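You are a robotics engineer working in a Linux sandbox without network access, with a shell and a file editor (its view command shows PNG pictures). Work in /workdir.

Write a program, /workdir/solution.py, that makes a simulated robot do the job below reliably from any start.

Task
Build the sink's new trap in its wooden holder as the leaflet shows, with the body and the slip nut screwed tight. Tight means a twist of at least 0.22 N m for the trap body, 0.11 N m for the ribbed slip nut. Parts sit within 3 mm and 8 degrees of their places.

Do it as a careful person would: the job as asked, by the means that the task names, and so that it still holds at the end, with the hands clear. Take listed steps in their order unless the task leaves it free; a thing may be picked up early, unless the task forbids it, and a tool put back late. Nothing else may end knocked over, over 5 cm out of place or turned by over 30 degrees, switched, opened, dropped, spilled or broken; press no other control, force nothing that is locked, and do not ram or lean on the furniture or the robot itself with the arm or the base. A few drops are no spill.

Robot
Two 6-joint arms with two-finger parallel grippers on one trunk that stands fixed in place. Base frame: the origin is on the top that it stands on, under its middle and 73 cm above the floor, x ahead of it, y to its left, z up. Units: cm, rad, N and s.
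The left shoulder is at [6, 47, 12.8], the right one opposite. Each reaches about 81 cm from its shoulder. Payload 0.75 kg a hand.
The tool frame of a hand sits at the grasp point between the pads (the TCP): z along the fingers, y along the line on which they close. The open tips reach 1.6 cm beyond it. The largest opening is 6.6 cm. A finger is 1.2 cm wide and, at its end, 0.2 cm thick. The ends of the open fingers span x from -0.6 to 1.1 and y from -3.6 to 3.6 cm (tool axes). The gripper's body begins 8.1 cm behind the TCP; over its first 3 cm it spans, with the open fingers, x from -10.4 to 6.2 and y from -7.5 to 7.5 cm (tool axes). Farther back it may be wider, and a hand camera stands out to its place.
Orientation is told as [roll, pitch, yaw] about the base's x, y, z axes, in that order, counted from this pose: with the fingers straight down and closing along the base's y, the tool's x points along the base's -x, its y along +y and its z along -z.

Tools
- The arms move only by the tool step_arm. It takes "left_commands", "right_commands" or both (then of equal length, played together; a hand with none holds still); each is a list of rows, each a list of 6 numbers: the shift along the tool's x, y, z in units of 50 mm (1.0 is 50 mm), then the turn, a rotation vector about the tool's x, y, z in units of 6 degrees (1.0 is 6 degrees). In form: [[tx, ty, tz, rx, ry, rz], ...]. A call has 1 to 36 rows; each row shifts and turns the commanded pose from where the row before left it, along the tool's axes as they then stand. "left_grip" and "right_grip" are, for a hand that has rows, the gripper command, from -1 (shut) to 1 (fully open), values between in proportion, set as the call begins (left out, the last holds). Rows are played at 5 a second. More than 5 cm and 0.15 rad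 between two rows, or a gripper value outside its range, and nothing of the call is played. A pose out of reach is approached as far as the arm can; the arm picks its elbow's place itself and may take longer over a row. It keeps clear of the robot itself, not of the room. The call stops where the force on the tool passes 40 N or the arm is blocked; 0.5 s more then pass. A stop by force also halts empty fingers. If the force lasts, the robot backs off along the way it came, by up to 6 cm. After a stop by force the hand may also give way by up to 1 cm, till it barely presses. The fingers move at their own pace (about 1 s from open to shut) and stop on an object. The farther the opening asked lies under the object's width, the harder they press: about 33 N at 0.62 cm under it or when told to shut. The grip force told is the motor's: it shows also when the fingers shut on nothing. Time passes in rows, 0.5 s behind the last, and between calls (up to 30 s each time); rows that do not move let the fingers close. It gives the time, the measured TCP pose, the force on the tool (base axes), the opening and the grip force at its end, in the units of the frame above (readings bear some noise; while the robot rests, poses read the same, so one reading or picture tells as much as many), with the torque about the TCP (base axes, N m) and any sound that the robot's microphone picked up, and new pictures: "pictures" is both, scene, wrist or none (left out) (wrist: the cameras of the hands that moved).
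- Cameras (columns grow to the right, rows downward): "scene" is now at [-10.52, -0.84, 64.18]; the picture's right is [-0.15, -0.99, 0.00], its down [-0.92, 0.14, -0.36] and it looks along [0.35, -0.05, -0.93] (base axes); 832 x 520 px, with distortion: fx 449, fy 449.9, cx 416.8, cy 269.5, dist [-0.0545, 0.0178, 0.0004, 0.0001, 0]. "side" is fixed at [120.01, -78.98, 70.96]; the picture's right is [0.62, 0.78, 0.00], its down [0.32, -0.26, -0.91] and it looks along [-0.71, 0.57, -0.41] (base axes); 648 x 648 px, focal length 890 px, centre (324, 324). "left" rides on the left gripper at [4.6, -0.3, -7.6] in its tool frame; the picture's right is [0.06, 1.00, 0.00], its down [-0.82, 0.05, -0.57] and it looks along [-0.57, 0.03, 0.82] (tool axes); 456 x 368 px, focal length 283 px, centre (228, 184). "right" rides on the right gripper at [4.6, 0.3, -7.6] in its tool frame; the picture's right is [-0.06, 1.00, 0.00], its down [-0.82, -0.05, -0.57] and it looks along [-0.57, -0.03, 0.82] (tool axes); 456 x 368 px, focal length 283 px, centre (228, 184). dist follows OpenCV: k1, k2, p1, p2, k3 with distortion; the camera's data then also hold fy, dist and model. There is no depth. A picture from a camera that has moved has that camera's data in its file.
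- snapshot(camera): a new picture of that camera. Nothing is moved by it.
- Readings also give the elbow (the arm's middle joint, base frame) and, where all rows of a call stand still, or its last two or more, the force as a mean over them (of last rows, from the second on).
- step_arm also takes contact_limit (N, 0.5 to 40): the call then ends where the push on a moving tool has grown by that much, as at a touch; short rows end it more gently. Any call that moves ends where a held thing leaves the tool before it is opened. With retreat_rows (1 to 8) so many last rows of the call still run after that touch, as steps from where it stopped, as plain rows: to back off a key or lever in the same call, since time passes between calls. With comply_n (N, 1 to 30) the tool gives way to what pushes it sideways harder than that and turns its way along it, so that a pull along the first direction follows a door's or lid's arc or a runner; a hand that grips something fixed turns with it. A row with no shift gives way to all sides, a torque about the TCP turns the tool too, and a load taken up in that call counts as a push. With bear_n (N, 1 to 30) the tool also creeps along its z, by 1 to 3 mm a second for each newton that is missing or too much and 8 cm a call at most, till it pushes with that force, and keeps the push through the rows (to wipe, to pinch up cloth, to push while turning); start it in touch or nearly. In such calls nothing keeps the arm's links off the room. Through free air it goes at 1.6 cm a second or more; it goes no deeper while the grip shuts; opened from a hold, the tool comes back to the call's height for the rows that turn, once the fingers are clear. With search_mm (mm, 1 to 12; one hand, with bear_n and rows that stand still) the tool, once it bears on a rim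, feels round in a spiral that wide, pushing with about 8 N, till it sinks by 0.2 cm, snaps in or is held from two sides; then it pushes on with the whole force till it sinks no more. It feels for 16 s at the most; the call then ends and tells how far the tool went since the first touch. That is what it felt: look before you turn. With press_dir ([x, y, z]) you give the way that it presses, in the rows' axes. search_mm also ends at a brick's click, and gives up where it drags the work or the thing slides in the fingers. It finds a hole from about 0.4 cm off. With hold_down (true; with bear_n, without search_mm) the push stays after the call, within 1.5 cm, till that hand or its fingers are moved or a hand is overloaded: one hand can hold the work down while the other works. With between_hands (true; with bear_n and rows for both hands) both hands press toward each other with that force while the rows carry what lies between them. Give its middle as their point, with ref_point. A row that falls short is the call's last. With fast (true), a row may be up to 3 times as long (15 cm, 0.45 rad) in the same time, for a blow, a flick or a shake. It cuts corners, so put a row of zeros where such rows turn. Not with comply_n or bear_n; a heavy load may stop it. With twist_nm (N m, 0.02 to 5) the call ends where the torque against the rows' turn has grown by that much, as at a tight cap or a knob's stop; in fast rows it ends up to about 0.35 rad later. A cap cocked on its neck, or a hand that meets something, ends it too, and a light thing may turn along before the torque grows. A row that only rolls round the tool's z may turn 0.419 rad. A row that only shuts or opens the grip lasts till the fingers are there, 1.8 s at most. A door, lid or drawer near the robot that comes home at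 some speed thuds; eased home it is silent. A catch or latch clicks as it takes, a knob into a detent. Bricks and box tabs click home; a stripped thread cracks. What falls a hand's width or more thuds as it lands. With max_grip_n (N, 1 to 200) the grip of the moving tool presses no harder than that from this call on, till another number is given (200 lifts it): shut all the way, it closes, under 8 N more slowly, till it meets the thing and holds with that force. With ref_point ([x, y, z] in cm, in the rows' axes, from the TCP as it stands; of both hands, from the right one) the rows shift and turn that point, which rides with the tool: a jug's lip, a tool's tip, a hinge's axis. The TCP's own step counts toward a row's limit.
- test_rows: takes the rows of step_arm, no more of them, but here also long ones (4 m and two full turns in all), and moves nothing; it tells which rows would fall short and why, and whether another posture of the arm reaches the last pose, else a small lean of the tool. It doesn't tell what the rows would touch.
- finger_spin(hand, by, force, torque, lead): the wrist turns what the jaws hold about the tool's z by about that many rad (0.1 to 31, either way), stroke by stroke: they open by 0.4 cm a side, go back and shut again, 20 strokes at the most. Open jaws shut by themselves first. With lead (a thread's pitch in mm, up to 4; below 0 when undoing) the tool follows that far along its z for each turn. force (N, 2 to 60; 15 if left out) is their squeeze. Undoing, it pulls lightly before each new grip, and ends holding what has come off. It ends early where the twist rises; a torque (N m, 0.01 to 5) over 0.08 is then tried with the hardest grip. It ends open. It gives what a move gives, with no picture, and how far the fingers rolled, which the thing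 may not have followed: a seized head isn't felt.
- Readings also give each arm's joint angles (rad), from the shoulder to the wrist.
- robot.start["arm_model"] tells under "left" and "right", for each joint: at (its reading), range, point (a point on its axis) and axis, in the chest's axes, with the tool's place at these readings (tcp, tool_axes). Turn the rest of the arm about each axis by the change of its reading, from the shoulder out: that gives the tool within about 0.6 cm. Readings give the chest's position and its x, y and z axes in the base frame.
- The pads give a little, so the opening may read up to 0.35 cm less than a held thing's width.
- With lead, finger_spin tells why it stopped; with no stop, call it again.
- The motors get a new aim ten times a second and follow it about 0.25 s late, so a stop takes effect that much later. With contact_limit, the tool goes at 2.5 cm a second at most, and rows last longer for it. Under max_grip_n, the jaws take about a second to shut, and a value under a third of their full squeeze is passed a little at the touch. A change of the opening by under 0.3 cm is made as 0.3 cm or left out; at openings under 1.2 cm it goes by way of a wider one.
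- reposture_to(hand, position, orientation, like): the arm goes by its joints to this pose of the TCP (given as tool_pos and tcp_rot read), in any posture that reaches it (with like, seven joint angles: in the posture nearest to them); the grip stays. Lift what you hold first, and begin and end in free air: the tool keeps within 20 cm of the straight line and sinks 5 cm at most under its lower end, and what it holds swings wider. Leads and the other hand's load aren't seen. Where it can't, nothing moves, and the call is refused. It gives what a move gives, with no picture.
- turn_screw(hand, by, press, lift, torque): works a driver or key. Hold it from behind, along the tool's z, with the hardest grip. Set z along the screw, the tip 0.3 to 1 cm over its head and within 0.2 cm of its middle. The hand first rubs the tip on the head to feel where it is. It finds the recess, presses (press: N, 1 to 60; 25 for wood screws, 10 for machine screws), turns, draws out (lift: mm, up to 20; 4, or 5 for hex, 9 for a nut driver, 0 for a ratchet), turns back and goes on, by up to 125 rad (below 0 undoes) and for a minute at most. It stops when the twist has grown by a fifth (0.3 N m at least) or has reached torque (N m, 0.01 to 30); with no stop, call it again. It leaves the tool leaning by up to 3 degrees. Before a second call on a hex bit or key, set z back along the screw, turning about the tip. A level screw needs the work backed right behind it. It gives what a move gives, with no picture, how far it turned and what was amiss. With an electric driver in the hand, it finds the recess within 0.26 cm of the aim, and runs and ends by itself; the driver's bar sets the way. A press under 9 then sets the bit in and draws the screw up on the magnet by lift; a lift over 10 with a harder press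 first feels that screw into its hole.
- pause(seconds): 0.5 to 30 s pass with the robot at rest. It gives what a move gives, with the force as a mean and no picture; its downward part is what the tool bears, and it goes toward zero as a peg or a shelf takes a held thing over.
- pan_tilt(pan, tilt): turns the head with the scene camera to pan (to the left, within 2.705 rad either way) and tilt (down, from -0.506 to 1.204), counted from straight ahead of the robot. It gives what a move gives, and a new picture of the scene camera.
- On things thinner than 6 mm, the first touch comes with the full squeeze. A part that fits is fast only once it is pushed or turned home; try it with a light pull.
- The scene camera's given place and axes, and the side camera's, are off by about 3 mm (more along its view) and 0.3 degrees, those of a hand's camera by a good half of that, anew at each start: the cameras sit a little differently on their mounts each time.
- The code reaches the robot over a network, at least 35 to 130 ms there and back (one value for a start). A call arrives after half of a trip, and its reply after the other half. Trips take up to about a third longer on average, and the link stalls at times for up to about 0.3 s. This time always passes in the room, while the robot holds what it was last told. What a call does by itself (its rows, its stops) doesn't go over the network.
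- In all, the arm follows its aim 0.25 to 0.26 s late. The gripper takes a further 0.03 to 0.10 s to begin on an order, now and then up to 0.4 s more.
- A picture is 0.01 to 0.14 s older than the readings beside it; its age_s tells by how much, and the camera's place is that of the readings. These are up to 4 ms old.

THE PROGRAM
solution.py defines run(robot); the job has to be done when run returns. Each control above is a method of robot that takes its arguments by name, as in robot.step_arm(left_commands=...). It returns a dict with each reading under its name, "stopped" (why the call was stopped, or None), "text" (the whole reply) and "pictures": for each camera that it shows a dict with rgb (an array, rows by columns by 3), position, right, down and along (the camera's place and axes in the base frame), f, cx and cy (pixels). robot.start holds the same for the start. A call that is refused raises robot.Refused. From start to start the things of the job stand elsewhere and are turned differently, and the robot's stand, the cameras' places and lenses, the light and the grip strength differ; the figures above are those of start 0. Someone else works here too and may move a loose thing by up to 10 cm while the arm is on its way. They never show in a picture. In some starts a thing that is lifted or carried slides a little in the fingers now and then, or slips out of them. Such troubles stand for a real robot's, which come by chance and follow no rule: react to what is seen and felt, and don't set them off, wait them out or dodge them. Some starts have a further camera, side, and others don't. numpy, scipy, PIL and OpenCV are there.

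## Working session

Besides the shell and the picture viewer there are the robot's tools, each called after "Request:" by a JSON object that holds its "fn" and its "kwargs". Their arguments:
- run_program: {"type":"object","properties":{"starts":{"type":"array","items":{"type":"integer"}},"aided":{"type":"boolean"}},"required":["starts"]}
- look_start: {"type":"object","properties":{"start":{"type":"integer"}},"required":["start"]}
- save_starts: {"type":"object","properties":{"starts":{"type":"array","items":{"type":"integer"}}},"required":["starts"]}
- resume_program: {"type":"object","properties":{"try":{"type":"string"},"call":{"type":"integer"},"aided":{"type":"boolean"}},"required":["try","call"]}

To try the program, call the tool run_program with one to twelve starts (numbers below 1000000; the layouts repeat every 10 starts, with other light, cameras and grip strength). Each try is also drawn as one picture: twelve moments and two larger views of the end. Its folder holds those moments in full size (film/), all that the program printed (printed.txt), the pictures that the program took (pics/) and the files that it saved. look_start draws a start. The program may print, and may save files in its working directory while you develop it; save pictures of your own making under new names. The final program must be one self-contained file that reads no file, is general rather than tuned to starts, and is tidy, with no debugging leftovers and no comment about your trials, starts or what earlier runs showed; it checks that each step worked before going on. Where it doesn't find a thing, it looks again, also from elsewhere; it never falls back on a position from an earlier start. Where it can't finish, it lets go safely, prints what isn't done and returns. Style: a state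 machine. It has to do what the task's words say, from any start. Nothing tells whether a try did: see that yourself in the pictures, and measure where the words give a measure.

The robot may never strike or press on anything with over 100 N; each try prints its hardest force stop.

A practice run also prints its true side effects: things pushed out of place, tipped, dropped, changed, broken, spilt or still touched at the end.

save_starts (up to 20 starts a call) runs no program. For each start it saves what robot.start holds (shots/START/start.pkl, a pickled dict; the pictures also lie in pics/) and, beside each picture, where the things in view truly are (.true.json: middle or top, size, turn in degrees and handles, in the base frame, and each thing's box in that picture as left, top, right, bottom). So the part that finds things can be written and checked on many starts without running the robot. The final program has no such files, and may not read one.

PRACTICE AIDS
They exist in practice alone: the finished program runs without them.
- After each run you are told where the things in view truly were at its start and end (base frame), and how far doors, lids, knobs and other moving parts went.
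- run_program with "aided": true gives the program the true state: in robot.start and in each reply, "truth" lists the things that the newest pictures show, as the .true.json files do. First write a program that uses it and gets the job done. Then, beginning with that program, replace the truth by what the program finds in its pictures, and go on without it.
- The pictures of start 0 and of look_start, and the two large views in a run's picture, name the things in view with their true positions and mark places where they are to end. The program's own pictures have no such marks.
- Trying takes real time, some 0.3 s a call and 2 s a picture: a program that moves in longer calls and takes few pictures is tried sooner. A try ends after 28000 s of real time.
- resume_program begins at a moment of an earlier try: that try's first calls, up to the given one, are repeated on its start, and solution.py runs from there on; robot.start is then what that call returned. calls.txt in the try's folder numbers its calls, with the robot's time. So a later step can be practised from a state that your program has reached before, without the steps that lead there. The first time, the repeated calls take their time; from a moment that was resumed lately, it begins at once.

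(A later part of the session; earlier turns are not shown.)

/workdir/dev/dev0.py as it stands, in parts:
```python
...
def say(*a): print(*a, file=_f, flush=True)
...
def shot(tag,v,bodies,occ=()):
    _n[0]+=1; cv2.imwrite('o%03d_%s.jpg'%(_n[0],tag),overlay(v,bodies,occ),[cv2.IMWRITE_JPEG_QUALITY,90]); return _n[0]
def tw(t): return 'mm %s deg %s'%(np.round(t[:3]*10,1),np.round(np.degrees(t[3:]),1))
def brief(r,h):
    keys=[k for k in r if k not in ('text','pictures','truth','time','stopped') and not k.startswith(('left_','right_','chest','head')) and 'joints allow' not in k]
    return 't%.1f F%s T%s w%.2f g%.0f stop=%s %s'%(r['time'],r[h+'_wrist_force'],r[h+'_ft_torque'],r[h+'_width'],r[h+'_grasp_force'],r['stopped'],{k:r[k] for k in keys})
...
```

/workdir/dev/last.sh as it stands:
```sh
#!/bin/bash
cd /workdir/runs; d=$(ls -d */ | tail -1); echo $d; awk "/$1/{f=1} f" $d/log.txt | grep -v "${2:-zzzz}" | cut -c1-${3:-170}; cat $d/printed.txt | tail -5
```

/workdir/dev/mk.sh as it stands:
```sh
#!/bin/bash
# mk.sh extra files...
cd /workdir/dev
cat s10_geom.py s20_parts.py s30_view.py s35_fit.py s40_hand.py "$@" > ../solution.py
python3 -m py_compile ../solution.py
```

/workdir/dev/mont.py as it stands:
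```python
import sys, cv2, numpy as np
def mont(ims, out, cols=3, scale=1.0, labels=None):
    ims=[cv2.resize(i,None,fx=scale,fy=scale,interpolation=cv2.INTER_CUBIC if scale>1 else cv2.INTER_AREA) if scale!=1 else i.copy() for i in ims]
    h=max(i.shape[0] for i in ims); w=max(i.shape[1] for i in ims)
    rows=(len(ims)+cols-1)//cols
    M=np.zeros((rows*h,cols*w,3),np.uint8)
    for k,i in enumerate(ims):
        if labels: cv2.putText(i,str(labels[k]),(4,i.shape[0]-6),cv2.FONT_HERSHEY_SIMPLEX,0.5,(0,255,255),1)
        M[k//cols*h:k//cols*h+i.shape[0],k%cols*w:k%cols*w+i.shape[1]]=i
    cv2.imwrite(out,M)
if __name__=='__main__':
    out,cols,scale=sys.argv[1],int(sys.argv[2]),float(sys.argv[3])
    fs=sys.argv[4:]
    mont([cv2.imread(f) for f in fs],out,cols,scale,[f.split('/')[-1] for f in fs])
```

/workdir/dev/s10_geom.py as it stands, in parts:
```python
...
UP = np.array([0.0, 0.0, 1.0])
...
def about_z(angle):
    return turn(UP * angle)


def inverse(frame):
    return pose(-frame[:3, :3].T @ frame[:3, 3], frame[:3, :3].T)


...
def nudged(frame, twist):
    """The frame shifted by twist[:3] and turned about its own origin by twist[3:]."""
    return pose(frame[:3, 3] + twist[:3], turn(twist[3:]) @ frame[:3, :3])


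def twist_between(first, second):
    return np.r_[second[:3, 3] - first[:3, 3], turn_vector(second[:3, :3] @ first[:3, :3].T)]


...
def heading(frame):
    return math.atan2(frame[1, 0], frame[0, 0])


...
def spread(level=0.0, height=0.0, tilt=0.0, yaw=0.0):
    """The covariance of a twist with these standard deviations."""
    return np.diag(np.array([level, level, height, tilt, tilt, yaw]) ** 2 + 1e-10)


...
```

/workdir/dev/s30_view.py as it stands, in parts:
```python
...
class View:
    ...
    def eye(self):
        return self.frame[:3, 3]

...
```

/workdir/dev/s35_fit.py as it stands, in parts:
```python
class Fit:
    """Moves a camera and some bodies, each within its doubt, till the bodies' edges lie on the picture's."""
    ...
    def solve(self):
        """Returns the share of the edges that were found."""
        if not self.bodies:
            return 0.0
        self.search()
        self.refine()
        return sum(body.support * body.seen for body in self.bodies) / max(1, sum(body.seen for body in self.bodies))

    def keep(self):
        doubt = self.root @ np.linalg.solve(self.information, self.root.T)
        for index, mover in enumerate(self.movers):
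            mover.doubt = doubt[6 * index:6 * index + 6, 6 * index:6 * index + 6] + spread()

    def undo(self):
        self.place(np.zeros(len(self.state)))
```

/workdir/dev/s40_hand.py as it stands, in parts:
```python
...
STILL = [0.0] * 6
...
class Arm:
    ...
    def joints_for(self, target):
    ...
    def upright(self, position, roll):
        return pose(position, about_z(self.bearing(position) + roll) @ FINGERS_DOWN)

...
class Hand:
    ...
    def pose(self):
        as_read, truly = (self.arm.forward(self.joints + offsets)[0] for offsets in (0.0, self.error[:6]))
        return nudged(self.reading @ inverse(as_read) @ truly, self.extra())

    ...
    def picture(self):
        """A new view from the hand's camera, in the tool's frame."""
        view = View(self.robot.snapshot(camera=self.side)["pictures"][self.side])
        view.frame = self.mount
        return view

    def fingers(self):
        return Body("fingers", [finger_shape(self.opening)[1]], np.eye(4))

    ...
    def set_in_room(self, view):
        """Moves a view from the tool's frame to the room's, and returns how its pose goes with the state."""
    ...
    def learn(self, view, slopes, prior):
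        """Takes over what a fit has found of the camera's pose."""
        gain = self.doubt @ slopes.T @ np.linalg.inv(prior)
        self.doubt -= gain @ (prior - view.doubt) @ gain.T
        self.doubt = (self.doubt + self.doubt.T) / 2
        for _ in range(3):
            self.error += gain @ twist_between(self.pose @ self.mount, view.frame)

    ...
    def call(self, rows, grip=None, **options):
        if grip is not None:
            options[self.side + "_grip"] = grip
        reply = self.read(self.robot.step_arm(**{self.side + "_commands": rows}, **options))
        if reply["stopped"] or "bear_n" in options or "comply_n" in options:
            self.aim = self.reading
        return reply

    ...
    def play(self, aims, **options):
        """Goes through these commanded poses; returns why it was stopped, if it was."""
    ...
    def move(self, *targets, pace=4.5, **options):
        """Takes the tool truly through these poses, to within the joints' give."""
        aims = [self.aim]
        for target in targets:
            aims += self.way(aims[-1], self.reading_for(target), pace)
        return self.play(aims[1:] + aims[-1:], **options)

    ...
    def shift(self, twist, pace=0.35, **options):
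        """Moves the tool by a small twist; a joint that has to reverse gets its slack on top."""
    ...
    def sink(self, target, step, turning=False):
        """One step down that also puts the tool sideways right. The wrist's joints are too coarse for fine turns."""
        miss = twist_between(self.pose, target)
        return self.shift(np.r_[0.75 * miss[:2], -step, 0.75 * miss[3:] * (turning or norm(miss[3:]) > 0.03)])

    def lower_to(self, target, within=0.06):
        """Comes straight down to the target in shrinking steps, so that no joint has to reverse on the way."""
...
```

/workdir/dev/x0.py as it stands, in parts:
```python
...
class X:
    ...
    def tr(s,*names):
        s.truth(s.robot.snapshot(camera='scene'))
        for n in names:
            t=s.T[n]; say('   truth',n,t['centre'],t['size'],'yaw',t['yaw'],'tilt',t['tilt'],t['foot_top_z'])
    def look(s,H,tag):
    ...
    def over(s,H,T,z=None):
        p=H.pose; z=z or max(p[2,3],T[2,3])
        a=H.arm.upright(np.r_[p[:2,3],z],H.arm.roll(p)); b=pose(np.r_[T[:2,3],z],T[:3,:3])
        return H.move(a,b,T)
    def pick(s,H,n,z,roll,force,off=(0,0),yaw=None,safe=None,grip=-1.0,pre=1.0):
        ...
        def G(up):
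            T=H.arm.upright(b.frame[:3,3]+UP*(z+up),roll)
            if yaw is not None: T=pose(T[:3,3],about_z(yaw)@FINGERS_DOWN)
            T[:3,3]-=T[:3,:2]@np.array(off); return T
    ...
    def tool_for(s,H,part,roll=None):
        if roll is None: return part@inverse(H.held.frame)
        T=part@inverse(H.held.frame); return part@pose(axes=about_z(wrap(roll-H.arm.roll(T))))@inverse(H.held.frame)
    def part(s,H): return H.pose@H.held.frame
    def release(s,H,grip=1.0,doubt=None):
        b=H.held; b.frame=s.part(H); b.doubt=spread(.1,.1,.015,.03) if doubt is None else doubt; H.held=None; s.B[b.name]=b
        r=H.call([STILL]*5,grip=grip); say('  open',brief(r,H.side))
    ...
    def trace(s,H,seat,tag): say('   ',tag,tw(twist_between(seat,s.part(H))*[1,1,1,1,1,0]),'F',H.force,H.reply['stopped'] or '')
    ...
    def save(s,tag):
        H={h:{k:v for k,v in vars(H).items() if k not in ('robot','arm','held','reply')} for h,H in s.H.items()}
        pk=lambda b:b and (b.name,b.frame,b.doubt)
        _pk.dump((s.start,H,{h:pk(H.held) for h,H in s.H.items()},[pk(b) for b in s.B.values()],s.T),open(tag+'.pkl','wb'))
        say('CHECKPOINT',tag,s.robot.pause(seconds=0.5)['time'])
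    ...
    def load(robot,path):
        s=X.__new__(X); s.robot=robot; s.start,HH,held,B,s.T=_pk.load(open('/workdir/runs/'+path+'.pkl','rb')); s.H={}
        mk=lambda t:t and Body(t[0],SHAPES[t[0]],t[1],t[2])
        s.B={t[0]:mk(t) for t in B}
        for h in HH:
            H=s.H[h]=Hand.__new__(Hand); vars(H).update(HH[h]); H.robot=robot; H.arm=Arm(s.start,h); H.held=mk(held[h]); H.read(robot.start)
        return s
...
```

```bash
cd /workdir/dev; cat > x1.py <<'EOF'
LEAST=dict(washer=0.42,fitting=0.42)
def good(b): return b.support>=LEAST.get(b.name,0.5)
def pivot_doubt(h,level,height,tilt,yaw=0.0):
    L=np.eye(6); L[:3,3:]=np.cross(np.eye(3),UP*h).T
    return L@spread(level,height,tilt,yaw)@L.T
def look2(s,H,tag):
    t0=_time.time(); v=H.picture()
    if H.held:
        b=H.held; f0=b.frame; d0=b.doubt
        for extra in (spread(.1,.1,.02),spread(.4,.4,.08)):
            b.doubt=d0+extra; F=Fit(v,[b],[H.fingers()]); q=F.solve()
            if good(b): F.keep(); break
            F.undo(); b.doubt=d0
        say('  held',shot(tag+'_held',v,[b],[H.fingers()]),b.name,'q%.2f'%q,b.seen,'in tool',b.frame[:3,3],'axis',np.degrees(b.frame[:2,2]))
    sl=H.set_in_room(v); prior=v.doubt; p0=H.pose
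    bs=list(s.B.values())
    F=Fit(v,bs); q=F.solve(); first=' '.join('%s %.2f/%d'%(b.name,b.support,b.seen) for b in F.bodies)
    bad=[b for b in F.bodies if not good(b)]
    if bad:
        cam=v.frame; F.undo(); cam0=v.frame; v.frame=cam; v.doubt=spread()
        for b in list(bad):
            d0=b.doubt
            if b.seen<40 or b.name=='holder': continue
            b.doubt=d0+spread(.3,.05 if b.frame[2,3]>2 else 0,.02 if b.frame[2,3]>2 else 0); G=Fit(v,[b],bs); G.solve()
            if good(b): bad.remove(b)
            else: G.undo(); b.doubt=d0
        v.frame=cam0; v.doubt=prior
        F=Fit(v,[b for b in F.bodies if b not in bad],bad); q=F.solve()
    if q>0.45: F.keep(); H.learn(v,sl,prior)
    n=shot(tag,v,F.bodies+bad,bs)
    if q<=0.45: F.undo()
    say('  look',n,tag,'q%.2f'%q,' '.join('%s %.2f/%d'%(b.name,b.support,b.seen) for b in F.bodies),'BAD' if bad else '',[(b.name,round(b.support,2)) for b in bad] or '','hand chg',tw(twist_between(p0,H.pose)))
    return v
X.look=look2
def settle(x,n,z,tilt=0.025,pivot=1.0):
    b=x.B[n]; c=x.B['holder'].frame[:3,3]
    b.frame=pose(c+UP*z,about_z(heading(b.frame))); b.doubt=pivot_doubt(z-pivot,.08,.06,tilt,.15 if n=='body' else 0)
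def insert(x,H,n,on,seat_z,entry,safe,fmax=9,step=0.25,depth=-1):
    def tgt(up):
        s=x.B[on].frame@pose((0,0,seat_z+up)); return x.tool_for(H,s,0.0)
    T=tgt(entry+3); T[:3,3]+=T[:3,0]*4
    x.over(H,T,safe); x.B[on].doubt=x.B[on].doubt+spread(.05,.02,.01); x.look(H,n+'_back'); say('  target',x.B[on].frame[:3,3],np.degrees(x.B[on].frame[:2,2]))
    H.move(tgt(entry+4),tgt(entry+2.5),pace=2); x.look(H,n+'_over'); say('  target',x.B[on].frame[:3,3],np.degrees(x.B[on].frame[:2,2]))
    H.lower_to(tgt(entry+0.5)); x.look(H,n+'_pre'); S=x.B[on].frame@pose((0,0,seat_z)); x.trace(H,S,'low')
    for k in range(30):
        up=(x.part(H)-S)[2,3]
        H.sink(tgt(max(0,up-step)),step if up>entry-.6 or up<1 else .6) if H.force[2]<6 else H.shift([0,0,-step,0,0,0]); x.trace(H,S,'in')
        if H.force[2]>fmax or (x.part(H)-S)[2,3]<depth: break
    x.look(H,n+'_in'); x.tr(n)
def roll(H,a,step=0.4,lead=0.0,**k):
    n=max(1,math.ceil(abs(a)/step)); return H.play([H.aim@pose((0,0,lead*a*(i+1)/n/2/math.pi),about_z(a*(i+1)/n)) for i in range(n)],**k)
def transfer(x,H,n,z,force,to):
    x.pick(H,n,z,0,force,off=(0.25,0),safe=24); T=x.tool_for(H,pose(to),0.0); x.over(H,nudged(T,np.array([0,0,3,0,0,0.])),14); H.lower_to(T,.3); x.release(H,doubt=spread(.3)); x.B[n].frame=pose(x.B[n].frame[:3,3]*[1,1,0]); x.up(H,10); x.look(H,n+'_put')
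EOF
cat > e8.py <<'EOF'
def run(robot):
    x=X.load(robot,'019_start7/stop'); H=x.H['right']
    roll(H,0.05); say(brief(H.reply,'right')); x.release(H,5.2/3.3-1); x.up(H,6); settle(x,'body',5.6); x.look(H,'left'); say(x.B['body'].frame[:3,3],np.degrees(x.B['body'].frame[:2,2]))
    x.pick(H,'pipe',6.5,0,200,off=(0.25,0),safe=24)
    insert(x,H,'pipe','body',4.6,2.2,26,14); x.release(H,4.5/3.3-1,spread(.1,.1,.02)); x.up(H,4); x.look(H,'pipe_left'); x.tr('pipe','body'); say(x.B['pipe'].frame[:3,3],np.degrees(x.B['pipe'].frame[:2,2]))
    x.save('pipe')
    x.pick(H,'washer',1.75,0,5,off=(0.35,0),safe=24)
    insert(x,H,'washer','pipe',2.2,5.3,24); x.release(H,5.0/3.3-1); x.up(H,9); x.look(H,'washer_left'); x.tr('washer','pipe')
    H.move(H.arm.upright(np.array([24,-34,26.]),0))
    L=x.H['left']
    c=x.B['holder'].frame[:3,3]
    for back,z,r in ((16,20,0),(14,18,0.4)):
        T=L.arm.upright(c+UP*z,0); T=L.arm.upright(T[:3,3]+T[:3,0]*back,r); L.move(T); x.look(L,'cal')
    transfer(x,L,'nut',2.2,200,(26,-1,0)); L.move(L.arm.upright(np.array([24,34,26.]),0))
    x.save('washer')
EOF
./mk.sh dev0.py x0.py x1.py e8.py
```

```text
(no output)
```

Request:
{"fn": "resume_program", "kwargs": {"try": "019_start7", "call": 224, "aided": true}}

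```text
start 7: the program ran to its end; ended at 459 s after 130 calls; force stops 0; side effects: none; picture: runs/021_start7/film.png
truly, at the start (base frame, cm): trap cup middle [24.9, -27.8, 3.0], turned -67.0 degrees; black seal middle [15.0, -29.1, 1.4], turned 81.0 degrees; inlet pipe middle [16.8, -19.4, 3.8], turned -154.0 degrees; red washer middle [27.6, -0.7, 0.4], turned 39.0 degrees; steel waste fitting middle [24.5, 18.7, 2.0], turned 140.0 degrees; trap body middle [1.1, -12.8, 3.4], turned 167.0 degrees; ribbed slip nut middle [5.7, 27.2, 1.2], turned 89.0 degrees; seal rest middle [15.0, -29.1, 0.6], turned 81.0 degrees
truly, at the end (base frame, cm): trap cup middle [14.0, -5.0, 3.6], turned -31.0 degrees; black seal middle [14.0, -5.0, 5.4], turned 171.0 degrees; inlet pipe middle [14.0, -5.0, 13.9], turned -143.0 degrees; red washer middle [13.9, -5.1, 12.8], turned 57.0 degrees; steel waste fitting middle [24.5, 18.7, 2.0], turned 140.0 degrees; trap body middle [14.9, -4.1, 9.0], turned 43.0 degrees; ribbed slip nut middle [26.0, -1.1, 1.2], turned 113.0 degrees; seal rest middle [15.0, -29.2, 0.6], turned 81.0 degrees
```

```bash
cd /workdir; dev/last.sh . "_hover\|_near\|_close\|_at \|_grip\|_up" 170
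```

```text
021_start7/
t284.0 F[1.0, 1.3, 0.4] T[-0.15, 0.05, 0.61] w4.00 g32 stop=None {}
  open t285.8 F[0.2, 1.3, 0.4] T[-0.03, -0.06, 0.09] w5.20 g0 stop=None {}
  look 1 left q0.78 pipe 0.70/23 washer 0.85/52 rest 1.00/9 holder 0.73/161 body 0.79/228   hand chg mm [ 1.  -0.5  0.1] deg [ 0.  -0.2 -0.1]
[13.99 -5.    5.62] [-0.11 -0.38]
  at mm [0.4 0.6 0.1] deg [-0.1  0.  -0.4]
  grip t308.6 F[1.9, 1.3, 6.0] T[-0.05, -0.04, 0.02] w3.05 g32 stop=None {}
  held 6 pipe q0.76 157 in tool [0.31 0.   6.41] axis [ 0.13 -0.15]
  held 8 pipe q0.73 157 in tool [0.32 0.01 6.4 ] axis [ 0.06 -0.2 ]
  up t311.3 F[-1.0, -0.4, -3.1] T[0.01, -0.07, -0.03] w3.05 g32 stop=None {}
  held 10 pipe q0.71 170 in tool [ 0.27 -0.01  6.41] axis [ 0.37 -0.04]
  look 11 pipe_back q0.77 washer 0.75/8 fitting 0.50/68 holder 0.89/143 body 0.88/24   hand chg mm [ 0.3 -0.1  0.4] deg [-0.  -0.   0.1]
  target [13.97 -5.    5.61] [ 0.02 -0.32]
  held 12 pipe q0.68 158 in tool [0.27 0.   6.41] axis [ 0.41 -0.16]
  look 13 pipe_over q0.76 washer 0.81/74 fitting 0.57/70 holder 0.88/86 body 0.75/144   hand chg mm [-0.1 -0.2  0.1] deg [ 0. -0. -0.]
  target [13.96 -4.96  5.61] [ 0.13 -0.04]
  held 14 pipe q0.69 155 in tool [0.28 0.01 6.41] axis [ 0.38 -0.21]
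  look 15 pipe_pre q0.75 washer 0.85/55 fitting 0.60/73 holder 0.91/90 body 0.69/156   hand chg mm [-0.1  0.  -0. ] deg [ 0.  0. -0.]
    low mm [-0.5 -0.4 25.2] deg [0.1 0.3 0. ] F [0.7 2.  2.6] 
    in mm [ 0.7  0.1 23.6] deg [0.1 0.1 0. ] F [-0.3  1.2  1.7] 
    in mm [ 0.7 -1.  19.8] deg [0.1 0.3 0. ] F [0.5 2.5 2.5] 
    in mm [ 0.8 -0.2 18.7] deg [0.1 0.1 0. ] F [-0.3  2.5  2.2] 
    in mm [ 0.8  0.4 17.3] deg [ 0.1 -0.   0. ] F [-0.9  0.5  2.4] 
    in mm [ 0.8  0.7 13.9] deg [ 0.1 -0.   0. ] F [-0.3  1.6  1.5] 
    in mm [0.5 0.4 8.9] deg [ 0.2 -0.1  0. ] F [0.2 1.3 2. ] 
    in mm [ 0.4 -0.   5.3] deg [ 0.2 -0.1  0. ] F [-0.2  1.3  2. ] 
    in mm [0.6 0.3 2.6] deg [ 0.2 -0.1  0. ] F [0.9 1.4 1.8] 
    in mm [0.5 0.1 0.7] deg [ 0.2 -0.1  0. ] F [0.5 2.8 6.5] 
    in mm [0.4 0.5 0.7] deg [ 0.2 -0.3  0. ] F [ 0.8  2.9 10.8] 
    in mm [0.6 1.  0.6] deg [ 0.1 -0.7  0. ] F [ 1.4  2.8 11.6] 
    in mm [0.6 1.7 0.2] deg [ 0.1 -1.3  0. ] F [ 0.6  1.8 14. ] 
    in mm [0.8 2.3 0.3] deg [-0.  -1.6  0. ] F [ 0.7 -0.1 15.9] 
  held 16 pipe q0.68 164 in tool [0.41 0.02 6.4 ] axis [-1.02 -0.3 ]
  look 17 pipe_in q0.80 washer 0.87/55 fitting 0.59/75 holder 0.89/90 body 0.83/170   hand chg mm [0.2 0.  0.2] deg [-0. -0.  0.]
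   truth pipe [14.1, -4.9, 14.0] [3.1, 3.1, 7.5] yaw -144.0 tilt 1 [10.2, 17.7]
  open t341.1 F[0.3, 1.1, 0.9] T[-0.03, 0.03, -0.01] w4.45 g0 stop=None {}
  look 18 pipe_left q0.78 washer 0.87/55 fitting 0.53/73 nut 0.92/25 holder 0.88/90 body 0.80/155 pipe 0.77/100   hand chg mm [-0.   0.8  0. ] deg [-0.1  0.1 -0. ]
   truth pipe [14.0, -5.0, 13.9] [3.1, 3.1, 7.5] yaw -144.0 tilt 0 [10.2, 17.7]
   truth body [15.0, -4.1, 9.0] [8.2, 5.7, 6.8] yaw 42.0 tilt 0 [5.6, 12.4]
[14.05 -4.87 10.27] [-0.11 -0.32]
CHECKPOINT pipe 344.1
  at mm [-0.   1.   1.3] deg [-0.1  0.   0.1]
  grip t365.2 F[-0.2, -2.8, 1.6] T[0.03, -0.1, 0.0] w4.03 g6 stop=None {}
  held 23 washer q0.58 292 in tool [ 0.36 -0.02  1.7 ] axis [ 2.62 -0.69]
  held 25 washer q0.61 289 in tool [ 0.36 -0.02  1.69] axis [ 3.3  -0.53]
  up t367.8 F[0.2, -0.6, -3.6] T[0.02, -0.07, -0.04] w4.00 g7 stop=None {}
  held 27 washer q0.60 290 in tool [ 0.36 -0.02  1.71] axis [ 3.32 -1.44]
  look 28 washer_back q0.76 fitting 0.60/68 nut 0.92/25 holder 0.84/171 body 0.72/142 pipe 0.72/92   hand chg mm [0.3 0.2 0.7] deg [0.  0.1 0. ]
  target [14.01 -4.87 10.28] [ 0.15 -0.36]
  held 29 washer q0.61 290 in tool [ 0.36 -0.02  1.7 ] axis [ 3.08 -1.11]
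  look 30 washer_over q0.71 fitting 0.52/69 nut 0.80/10 holder 0.84/88 body 0.79/129 pipe 0.53/51   hand chg mm [ 0.1  0.3 -0.1] deg [ 0. -0. -0.]
  target [14.01 -4.87 10.28] [ 0.15 -0.35]
  held 31 washer q0.60 291 in tool [ 0.36 -0.02  1.71] axis [ 3.26 -1.19]
  look 32 washer_pre q0.78 fitting 0.60/73 holder 0.89/85 body 0.80/132 BAD [('pipe', 0.46)] hand chg mm [-0.3 -0.1  0.1] deg [-0.1  0.1 -0. ]
    low mm [-0.3 -0.3 57. ] deg [-0.2  1.1 -0. ] F [0.9 1.7 1.8] 
    in mm [-0.7  0.  55.3] deg [-0.2  1.1 -0. ] F [1.2 1.3 2.2] 
    in mm [-0.6 -0.1 52.3] deg [-0.2  1.1 -0. ] F [0.4 1.5 2.5] 
    in mm [-0.7 -0.5 49.9] deg [-0.2  0.9 -0. ] F [-0.6  2.4  2.2] 
    in mm [ 0.4 -0.2 48.1] deg [-0.1  1.2 -0. ] F [-0.7  2.1  2.7] 
    in mm [ 0.3 -0.6 45.1] deg [-0.3  1.  -0. ] F [-0.2  1.8  1.7] 
    in mm [ 0.5 -0.4 40.9] deg [-0.1  1.2 -0. ] F [0.2 1.6 1.9] 
    in mm [ 0.5 -0.2 35.4] deg [-0.1  1.4 -0. ] F [0.3 0.8 2.2] 
    in mm [ 0.4 -0.9 29.1] deg [-0.1  1.2 -0. ] F [0.5 1.3 1.9] 
    in mm [ 0.7  0.3 24.5] deg [-0.1  1.4 -0. ] F [-0.2 -0.7  2.6] 
    in mm [ 0.7  0.2 17.8] deg [-0.1  1.4 -0. ] F [0.4 0.9 2.2] 
    in mm [ 0.9  0.4 12.1] deg [-0.1  1.5 -0. ] F [-0.5  2.   1.8] 
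    in mm [ 0.3 -0.6  5.4] deg [-0.1  1.3 -0. ] F [1.2 0.8 1.9] 
    in mm [ 0.6 -0.1  3. ] deg [-0.1  1.3 -0. ] F [1.  0.5 1.5] 
    in mm [0.5 0.2 0.8] deg [-0.1  1.3 -0. ] F [-0.6  1.6  2.3] 
    in mm [ 0.5  0.6 -1. ] deg [-0.1  1.5 -0. ] F [0.7 2.6 6.9] 
    in mm [ 0.6  1.  -1.3] deg [ 0.   1.8 -0. ] F [1.8 3.  8.7] 
    in mm [ 0.5  1.2 -1.4] deg [ 0.1  2.2 -0. ] F [ 0.8  3.3 12. ] 
  held 33 washer q0.36 289 in tool [ 0.36 -0.02  1.71] axis [ 3.26 -1.19]
  look 34 washer_in q0.73 fitting 0.60/73 holder 0.91/81 body 0.83/144 pipe 0.65/220   hand chg mm [ 0.1 -0.9 -0.3] deg [0.2 0.  0.1]
   truth washer [14.0, -4.9, 12.8] [4.0, 4.0, 0.8] yaw 54.0 tilt 0 [12.4, 13.2]
  open t403.0 F[0.5, 2.6, 1.1] T[-0.07, 0.04, -0.01] w5.00 g0 stop=None {}
  look 35 washer_left q0.69 fitting 0.59/69 nut 0.93/43 holder 0.86/107 body 0.71/139 pipe 0.67/72 washer 0.34/68   hand chg mm [0.2 0.7 0.1] deg [-0.1 -0.1 -0. ]
   truth washer [13.9, -5.1, 12.8] [4.0, 4.0, 0.8] yaw 57.0 tilt 0 [12.4, 13.2]
   truth pipe [14.0, -5.0, 13.9] [3.1, 3.1, 7.5] yaw -143.0 tilt 0 [10.2, 17.7]
  look 36 cal q0.71 holder 0.76/258 body 0.75/135 pipe 0.57/46 washer 0.50/64 BAD [('fitting', 0.18), ('rest', 0.26)] hand chg mm [ 6.1  0.3 -5.2] deg [ 1.6 -1.8 -1.4]
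  look 37 cal q0.69 fitting 0.79/56 rest 0.89/19 holder 0.73/237 body 0.70/146 pipe 0.59/66 washer 0.54/71   hand chg mm [-0.3  0.1  0.6] deg [ 0.2 -0.2  0.1]
  at mm [ 0.3 -0.8  0.5] deg [-0.1 -0.   0.1]
  grip t435.6 F[1.2, -2.3, 4.6] T[0.17, 0.06, -0.07] w5.00 g32 stop=None {}
  held 42 nut q0.82 396 in tool [0.29 0.02 2.17] axis [0.11 0.03]
  held 44 nut q0.76 394 in tool [0.25 0.02 2.2 ] axis [ 1.22 -0.15]
  up t438.3 F[0.4, 0.8, -2.1] T[-0.05, 0.05, -0.03] w5.00 g32 stop=None {}
  open t451.1 F[0.4, 0.8, 0.6] T[0.0, 0.04, -0.04] w6.60 g0 stop=None {}
  look 46 nut_put q0.71 holder 0.55/135 body 0.56/27 nut 0.84/196   hand chg mm [-1.  -1.6  1. ] deg [-0.1 -0.1  0.1]
CHECKPOINT washer 458.9
```

```bash
cd /workdir/dev; grep -n "458.9" ../runs/021_start7/calls.txt | cut -c1-200; tail -2 ../runs/021_start7/calls.txt | cut -c1-200; cat > e9.py <<'EOF'
def run(robot):
    x=X.load(robot,'021_start7/washer'); H=x.H['right']; x.B['nut'].doubt=spread(.3)
    x.pick(H,'nut',2.2,0,200,off=(0.0,0),safe=24)
    insert(x,H,'nut','pipe',0.0,7.5,26,8,depth=-.5)
    x.save('nut_in')
    del x.B['washer']
    for stroke in range(5):
        b=H.held; x.release(H,1.0); roll(H,-2.4-H.joints[5])
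        b.doubt=spread(.1,.1,.02); x.look(H,'back'); say('nut',b.frame[:3,3],np.degrees(b.frame[:2,2]),'hand',H.pose[:3,3])
        H.call([STILL]*3,grip=-1.0,max_grip_n=20); del x.B['nut']; b.frame=inverse(H.pose)@b.frame; H.held=b; say('   regrip',brief(H.reply,'right'))
        done=False
        for k in range(8):
            st=roll(H,.6,.14,.27,twist_nm=0.15); say('   q6 %.2f'%H.joints[5],'lag %.3f'%(H.arm.joints_for(H.aim)[5]-H.joints[5]),H.reply['right_ft_torque'][2],H.force,H.pose[:3,3],st or '')
            if k%4==3 or st: x.tr('nut')
            if st or H.reply['right_ft_torque'][2]>0.3: done=True; break
        if done: break
    x.save('nut_stop')
    for k in range(8):
        roll(H,0.03); say('   q6 %.3f'%H.joints[5],'lag %.3f'%(H.arm.joints_for(H.aim)[5]-H.joints[5]),brief(H.reply,'right'))
        if k%2==0: x.tr('nut')
    x.tr('body','nut','washer','pipe')
EOF
./mk.sh dev0.py x0.py x1.py e9.py; cd ../runs/021_start7; python3 ../../dev/mont.py /workdir/v/m.jpg 3 0.55 o022_washer_at.jpg o025_washer_up_held.jpg o032_washer_pre.jpg o035_washer_left.jpg o036_cal.jpg o044_nut_up_held.jpg
```

```text
354:354 458.9 s pause
353 457.8 s step_arm
354 458.9 s pause
```

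View /workdir/v/m.jpg

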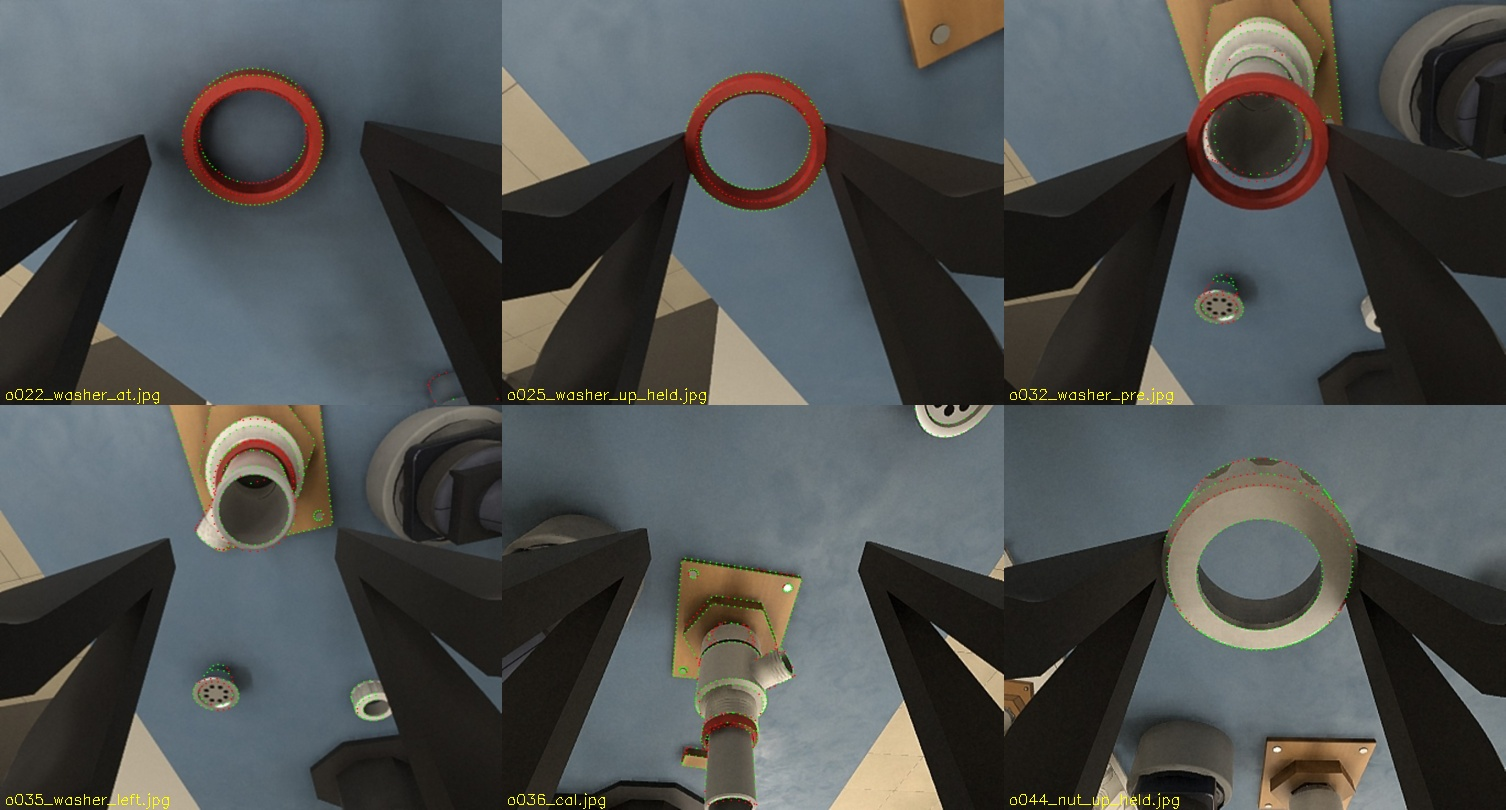

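Request:
{"fn": "resume_program", "kwargs": {"try": "021_start7", "call": 354, "aided": true}}

```text
start 7: the program ran to its end; ended at 619 s after 118 calls; force stops 0; side effects: trap body is still touched; trap nut is still touched; picture: runs/022_start7/film.png
truly, at the start (base frame, cm): trap cup middle [24.9, -27.8, 3.0], turned -67.0 degrees; black seal middle [15.0, -29.1, 1.4], turned 81.0 degrees; inlet pipe middle [16.8, -19.4, 3.8], turned -154.0 degrees; red washer middle [27.6, -0.7, 0.4], turned 39.0 degrees; steel waste fitting middle [24.5, 18.7, 2.0], turned 140.0 degrees; trap body middle [1.1, -12.8, 3.4], turned 167.0 degrees; ribbed slip nut middle [5.7, 27.2, 1.2], turned 89.0 degrees; seal rest middle [15.0, -29.1, 0.6], turned 81.0 degrees
truly, at the end (base frame, cm): trap cup middle [14.0, -5.0, 3.6], turned -34.0 degrees; black seal middle [14.0, -5.0, 5.4], turned 168.0 degrees; inlet pipe middle [13.9, -5.1, 14.0], turned -151.0 degrees; red washer middle [13.9, -5.1, 12.8], turned 50.0 degrees; steel waste fitting middle [24.5, 18.7, 2.0], turned 140.0 degrees; trap body middle [14.9, -4.3, 9.0], turned 37.0 degrees; ribbed slip nut middle [13.9, -5.1, 12.4], turned 96.0 degrees; seal rest middle [15.0, -29.2, 0.6], turned 81.0 degrees; trap leaflet middle [-17.7, 3.1, 13.3], turned 95.0 degrees
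```

```bash
cd /workdir; dev/last.sh . "_hover\|_near\|_close\|_at \|_grip\|_up" 150
```

```text
022_start7/
  at mm [ 0.3 -0.1  0.4] deg [-0.1 -0.1 -0.2]
  grip t478.5 F[0.5, 2.0, 4.0] T[-0.12, -0.07, 0.05] w5.00 g32 stop=None {}
  held 5 nut q0.76 403 in tool [-0.07 -0.01  2.03] axis [-0.21 -0.06]
  held 7 nut q0.75 404 in tool [-0.07 -0.    2.04] axis [-0.35 -0.09]
  up t481.2 F[1.1, 1.1, -2.2] T[-0.04, -0.05, -0.03] w5.00 g32 stop=None {}
  held 9 nut q0.81 404 in tool [-0.07 -0.    2.04] axis [-0.43 -0.01]
  look 10 nut_back q0.75 fitting 0.62/68 holder 0.83/129 pipe 0.94/52 washer 0.50/42 BAD [('body', 0.09)] hand chg mm [ 1.1 -0.4  0.5] deg [ 0.1  0.2 
  target [13.98 -5.04 10.31] [ 0.37 -0.23]
  held 11 nut q0.74 403 in tool [-0.06 -0.    2.03] axis [-0.41 -0.21]
  look 12 nut_over q0.68 fitting 0.51/65 holder 0.84/63 body 0.71/96 pipe 0.55/20 washer 0.70/67   hand chg mm [ 0.6 -0.  -0. ] deg [0.  0.2 0. ]
  target [13.98 -5.03 10.31] [ 0.38 -0.23]
  held 13 nut q0.75 403 in tool [-0.06 -0.    2.03] axis [-0.39 -0.22]
  look 14 nut_pre q0.67 fitting 0.56/75 holder 0.86/70 body 0.76/93 pipe 0.51/39 washer 0.56/55   hand chg mm [0.2 0.2 0.1] deg [-0.   0.1  0. ]
    low mm [ 0.4  0.5 79.6] deg [ 1.1 -1.1  0. ] F [0.4 2.  1.4] 
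    in mm [ 0.1 -0.5 75.4] deg [ 1.1 -0.7  0. ] F [1.1 2.7 1.6] 
    in mm [ 0.1 -0.3 73.2] deg [ 1.1 -0.9  0. ] F [-0.1  3.1  1.9] 
    in mm [ 0.3 -0.2 71.2] deg [ 1.1 -0.9  0. ] F [0.  2.2 1.1] 
    in mm [ 0.2 -0.6 68.6] deg [ 1.1 -0.9  0. ] F [1.1 2.3 2.4] 
    in mm [ 0.1 -0.7 63.1] deg [ 1.1 -0.9  0. ] F [1.1 2.1 2.2] 
    in mm [ 0.  -0.8 58.1] deg [ 1.1 -1.   0. ] F [1.3 2.4 1.8] 
    in mm [ 0.  -0.3 53.7] deg [ 1.1 -1.3  0. ] F [0.3 1.4 2.6] 
    in mm [-0.  -1.1 48.2] deg [ 1.1 -1.1  0. ] F [0.  0.8 2.3] 
    in mm [-0.1 -1.  42.1] deg [ 1.1 -1.3  0. ] F [-0.1  1.8  2.7] 
    in mm [ 0.3  0.7 36.9] deg [ 1.1 -1.4  0. ] F [-0.1  1.   1.3] 
    in mm [ 0.2  0.3 31.3] deg [ 1.1 -1.2  0. ] F [1.1 0.6 2.9] 
    in mm [ 0.1 -0.5 25.1] deg [ 1.1 -1.2  0. ] F [0.4 1.1 2.5] 
    in mm [ 0.4 -0.9 18.9] deg [ 0.9 -1.2  0. ] F [1.2 2.2 2.5] 
    in mm [ 0.6  1.2 18.7] deg [ 0.9 -2.1  0. ] F [ 0.5  1.4 10.3] 
  held 15 nut q0.52 393 in tool [-0.05  0.    2.09] axis [-1.94 -0.37]
  look 16 nut_in q0.70 fitting 0.60/57 holder 0.90/84 body 0.81/116 pipe 0.58/179   hand chg mm [ 0.1 -0.2  0. ] deg [0.  0.2 0. ]
   truth nut [14.0, -5.0, 13.3] [5.1, 5.1, 2.4] yaw 126.0 tilt 0 [12.1, 14.5]
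CHECKPOINT nut_in 512.4
  open t515.5 F[0.3, 3.2, -0.3] T[-0.05, 0.04, -0.01] w6.60 g0 stop=None {}
  look 17 back q0.52 holder 0.87/129 body 0.79/84 pipe 0.52/212 nut 0.31/326   hand chg mm [ 0.1 -0.9 -0.1] deg [-0.3  0.4 -0. ]
nut [14.23 -5.01 12.08] [2.17 0.79] hand [14.06 -5.3  13.49]
   regrip t520.3 F[0.5, 0.2, 3.0] T[-0.03, 0.01, -0.05] w5.05 g17 stop=None {}
   q6 -1.81 lag 0.018 0.11 [1.  1.6 2.4] [13.98 -5.31 13.4 ] 
   q6 -1.20 lag 0.015 0.11 [-0.2  0.7  1.1] [13.94 -5.28 13.39] 
   q6 -0.60 lag 0.011 0.09 [0.2 0.  2.6] [13.9  -5.22 13.33] 
   q6 0.00 lag 0.012 0.12 [-0.2  2.7  3.6] [13.88 -5.17 13.31] 
   truth nut [13.7, -5.3, 13.3] [5.1, 5.1, 2.4] yaw -10.0 tilt 2 [11.9, 14.6]
   q6 0.60 lag 0.011 0.08 [0.6 4.1 5.6] [13.88 -5.13 13.29] 
   q6 1.20 lag 0.010 0.07 [ 0.1 -1.   0.8] [13.87 -5.11 13.28] 
   q6 1.80 lag 0.010 0.1 [0.7 2.1 1.7] [13.93 -5.07 13.24] 
   q6 2.40 lag 0.014 0.07 [0.4 2.4 2.2] [14.   -5.07 13.2 ] 
   truth nut [13.8, -4.8, 13.1] [5.1, 5.1, 2.4] yaw -148.0 tilt 1 [11.9, 14.4]
  open t535.6 F[0.8, 0.3, 1.4] T[0.04, 0.04, 0.03] w6.60 g0 stop=None {}
  look 18 back q0.67 holder 0.85/131 body 0.80/93 pipe 0.57/207 nut 0.62/329   hand chg mm [0.  0.  0.2] deg [-0.3  0.2  0. ]
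nut [14.08 -4.98 11.95] [0.1  0.08] hand [13.95 -5.22 13.05]
   regrip t541.8 F[-0.1, -1.0, 1.2] T[0.1, -0.01, 0.0] w5.08 g17 stop=None {}
   q6 -1.80 lag 0.010 0.08 [-0.5  0.   1.5] [13.84 -5.2  13.04] 
   q6 -1.20 lag 0.010 0.08 [0.1 2.4 2.9] [13.89 -5.13 13.  ] 
   q6 -0.60 lag 0.011 0.13 [0.4 2.4 3.9] [13.92 -5.11 12.98] 
   q6 -0.01 lag 0.012 0.11 [0.6 4.5 5.2] [13.93 -5.07 12.98] 
   truth nut [13.8, -5.3, 13.0] [5.1, 5.1, 2.4] yaw 76.0 tilt 2 [11.7, 14.3]
   q6 0.59 lag 0.013 0.1 [0.9 3.4 4.2] [13.91 -5.15 12.93] 
   q6 1.20 lag 0.010 0.1 [-0.5  1.1  3.1] [13.91 -5.15 12.9 ] 
   q6 1.79 lag 0.012 0.14 [0.6 0.6 3.7] [13.91 -5.12 12.84] 
   q6 2.40 lag 0.012 0.12 [0.9 2.5 6.3] [13.97 -5.09 12.81] 
   truth nut [13.8, -4.9, 12.9] [5.1, 5.1, 2.4] yaw -62.0 tilt 1 [11.6, 14.1]
  open t558.1 F[0.6, -0.5, 0.0] T[-0.06, 0.08, -0.03] w6.58 g0 stop=None {}
  look 19 back q0.69 holder 0.89/133 body 0.75/95 pipe 0.56/180 nut 0.66/339   hand chg mm [ 0.3  0.1 -0.1] deg [0.  0.3 0.3]
nut [14.07 -4.98 11.72] [0.05 0.11] hand [13.97 -5.25 12.55]
   regrip t564.1 F[-1.3, -2.4, 0.7] T[0.17, 0.0, -0.06] w5.10 g17 stop=None {}
   q6 -1.80 lag 0.009 0.14 [-0.1 -1.4  0.4] [13.83 -5.17 12.52] 
   q6 -1.19 lag 0.005 0.04 [0.5 1.9 0.1] [13.87 -5.13 12.51] 
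   q6 -0.60 lag 0.011 0.06 [1.3 2.7 1.9] [13.89 -5.14 12.48] 
   q6 0.00 lag 0.008 0.1 [ 1.1 -0.4  1.3] [13.88 -5.16 12.46] 
   truth nut [13.8, -5.4, 12.8] [5.1, 5.1, 2.4] yaw 162.0 tilt 2 [11.5, 14.1]
   q6 0.60 lag 0.011 0.09 [ 0.3 -0.1  0.3] [13.83 -5.17 12.45] 
   q6 1.21 lag 0.004 0.09 [-0.5 -1.1  0.9] [13.73 -5.11 12.43] 
   q6 1.81 lag 0.002 0.09 [1.5 4.5 6. ] [13.9  -5.06 12.35] 
   q6 2.40 lag 0.008 0.11 [1.  2.7 3.2] [13.94 -5.07 12.3 ] 
   truth nut [13.8, -4.9, 12.7] [5.1, 5.1, 2.4] yaw 24.0 tilt 1 [11.4, 13.9]
  open t580.6 F[0.2, 0.9, 0.2] T[-0.07, 0.06, 0.0] w6.60 g0 stop=None {}
  look 20 back q0.66 holder 0.90/134 body 0.71/100 pipe 0.56/163 nut 0.61/345   hand chg mm [ 0.1  0.  -0.2] deg [-0.1  0.2  0.1]
nut [14.07 -4.97 11.5 ] [0.12 0.  ] hand [13.95 -5.2  12.24]
   regrip t586.8 F[0.8, 3.2, 2.0] T[-0.03, 0.01, 0.02] w5.10 g18 stop=None {}
   q6 -1.80 lag 0.009 0.09 [-1.  -2.5 -0.3] [13.81 -5.21 12.1 ] 
   q6 -1.20 lag 0.005 0.07 [-0.3  0.   1.6] [13.84 -5.17 12.09] 
   q6 -0.61 lag 0.011 0.09 [ 0.3 -2.5  1.2] [13.84 -5.19 12.08] 
   q6 -0.00 lag 0.007 0.11 [ 0.  -1.9  2.1] [13.79 -5.2  12.07] 
   truth nut [13.7, -5.6, 12.6] [5.1, 5.1, 2.4] yaw -113.0 tilt 3 [11.2, 14.0]
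   q6 0.60 lag 0.004 0.09 [-0.4 -1.7  1.3] [13.71 -5.16 12.04] 
   q6 1.20 lag 0.002 0.07 [-0.4  1.1  1.2] [13.68 -5.04 12.03] 
   q6 1.80 lag 0.002 0.11 [0.  0.9 2.9] [13.86 -5.02 11.98] 
   q6 2.40 lag 0.009 0.1 [1.8 2.7 5. ] [13.96 -5.04 11.9 ] 
   truth nut [13.8, -4.8, 12.4] [5.1, 5.1, 2.4] yaw 110.0 tilt 1 [11.1, 13.7]
  open t603.0 F[0.3, 1.2, 0.0] T[-0.05, 0.04, 0.0] w6.60 g0 stop=None {}
  look 21 back q0.62 holder 0.71/134 body 0.61/109 pipe 0.59/145 nut 0.61/348   hand chg mm [ 0.4 -0.3  0.9] deg [-0.1  0.3 -0.2]
nut [14.07 -4.99 11.34] [0.11 0.09] hand [13.99 -5.22 11.95]
   regrip t609.3 F[0.6, 3.5, 3.5] T[-0.16, 0.02, -0.09] w4.95 g19 stop=None {}
   q6 -2.31 lag 0.003 -0.12 [-0.1  0.7  1.3] [13.85 -5.14 11.86] stopped in row 3 (right hand): the torque grew by the amount asked; the commanded pos
   truth nut [13.9, -5.1, 12.4] [5.1, 5.1, 2.4] yaw 106.0 tilt 1 [11.2, 13.6]
CHECKPOINT nut_stop 611.5
   q6 -2.306 lag 0.026 t612.3 F[-0.2, -2.5, -1.7] T[0.12, 0.02, 0.08] w4.95 g20 stop=None {}
   truth nut [13.9, -5.1, 12.4] [5.1, 5.1, 2.4] yaw 106.0 tilt 0 [11.2, 13.6]
   q6 -2.274 lag 0.024 t613.2 F[0.0, 1.4, 1.5] T[-0.13, 0.05, 0.09] w4.95 g19 stop=None {}
   q6 -2.251 lag 0.031 t614.0 F[-0.2, -0.3, -1.7] T[0.1, -0.09, 0.1] w4.95 g19 stop=None {}
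   truth nut [13.9, -5.1, 12.4] [5.1, 5.1, 2.4] yaw 103.0 tilt 1 [11.2, 13.6]
   q6 -2.225 lag 0.035 t615.0 F[0.8, 1.2, 0.1] T[-0.12, 0.1, 0.37] w4.95 g19 stop=None {}
   q6 -2.210 lag 0.050 t615.8 F[-0.3, -1.8, -1.2] T[0.04, -0.07, 0.67] w4.95 g20 stop=None {}
   truth nut [13.9, -5.1, 12.4] [5.1, 5.1, 2.4] yaw 100.0 tilt 1 [11.2, 13.7]
   q6 -2.180 lag 0.050 t616.7 F[0.6, -2.4, -1.1] T[0.06, -0.05, 0.83] w4.95 g20 stop=None {}
   q6 -2.152 lag 0.052 t617.5 F[1.1, -2.5, -2.9] T[0.18, -0.01, 0.88] w4.95 g20 stop=None {}
   truth nut [13.9, -5.1, 12.4] [5.1, 5.1, 2.4] yaw 97.0 tilt 1 [11.2, 13.7]
   q6 -2.126 lag 0.056 t618.4 F[1.1, -1.7, -3.0] T[0.19, -0.02, 0.92] w4.95 g20 stop=None {}
   truth body [14.9, -4.3, 9.0] [8.2, 5.7, 6.8] yaw 37.0 tilt 1 [5.6, 12.5]
   truth nut [13.9, -5.1, 12.4] [5.1, 5.1, 2.4] yaw 96.0 tilt 1 [11.2, 13.7]
   truth washer [13.9, -5.1, 12.8] [4.0, 4.0, 0.8] yaw 50.0 tilt 1 [12.4, 13.2]
   truth pipe [13.9, -5.1, 14.0] [3.1, 3.1, 7.5] yaw -151.0 tilt 1 [10.2, 17.7]
```

```bash
cd /workdir/dev; grep " 611.5 " ../runs/022_start7/calls.txt; cat > e10.py <<'EOF'
def run(robot):
    x=X.load(robot,'022_start7/nut_stop'); H=x.H['right']; L=x.H['left']
    for k in range(8):
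        roll(H,0.03); say(brief(H.reply,'right'))
        if H.reply['right_ft_torque'][2]>0.35: break
    x.release(H,1.0); x.up(H,9); del x.B['body']; settle(x,'nut',11.17); settle(x,'pipe',10.2); x.look(H,'nut_left'); x.tr('nut','body')
    H.move(H.arm.upright(np.array([24,-34,26.]),0))
    transfer(x,L,'fitting',4.15,200,(26,-1,0)); L.move(L.arm.upright(np.array([24,34,26.]),0))
    x.save('fit0')
    x.pick(H,'fitting',4.15,0,200,off=(0.25,0),safe=24)
    insert(x,H,'fitting','pipe',5.9,1.6,26,12)
    x.release(H,1.0); x.up(H,4); x.look(H,'fit_left'); x.tr('fitting','pipe')
    c=x.B['holder'].frame[:3,3]
    T=H.arm.upright(c+UP*27,0); T=H.arm.upright(T[:3,3]+T[:3,0]*14,0); H.move(T); x.look(H,'end')
    H.move(H.arm.upright(np.array([24,-34,26.]),0))
EOF
./mk.sh dev0.py x0.py x1.py e10.py
```

```text
459 611.5 s pause
```

Request:
{"fn": "resume_program", "kwargs": {"try": "022_start7", "call": 459, "aided": true}}

```text
start 7: the program ran to its end; ended at 727 s after 85 calls; force stops 0; side effects: none; picture: runs/023_start7/film.png
truly, at the start (base frame, cm): trap cup middle [24.9, -27.8, 3.0], turned -67.0 degrees; black seal middle [15.0, -29.1, 1.4], turned 81.0 degrees; inlet pipe middle [16.8, -19.4, 3.8], turned -154.0 degrees; red washer middle [27.6, -0.7, 0.4], turned 39.0 degrees; steel waste fitting middle [24.5, 18.7, 2.0], turned 140.0 degrees; trap body middle [1.1, -12.8, 3.4], turned 167.0 degrees; ribbed slip nut middle [5.7, 27.2, 1.2], turned 89.0 degrees; seal rest middle [15.0, -29.1, 0.6], turned 81.0 degrees
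truly, at the end (base frame, cm): trap cup middle [14.0, -5.0, 3.6], turned -32.0 degrees; black seal middle [14.0, -5.0, 5.4], turned 170.0 degrees; inlet pipe middle [14.0, -5.0, 13.9], turned -149.0 degrees; red washer middle [14.0, -5.0, 12.8], turned 53.0 degrees; steel waste fitting middle [14.0, -5.0, 18.0], turned 140.0 degrees; trap body middle [15.0, -4.2, 9.0], turned 40.0 degrees; ribbed slip nut middle [14.0, -5.0, 12.4], turned 102.0 degrees; seal rest middle [15.0, -29.2, 0.6], turned 81.0 degrees
```

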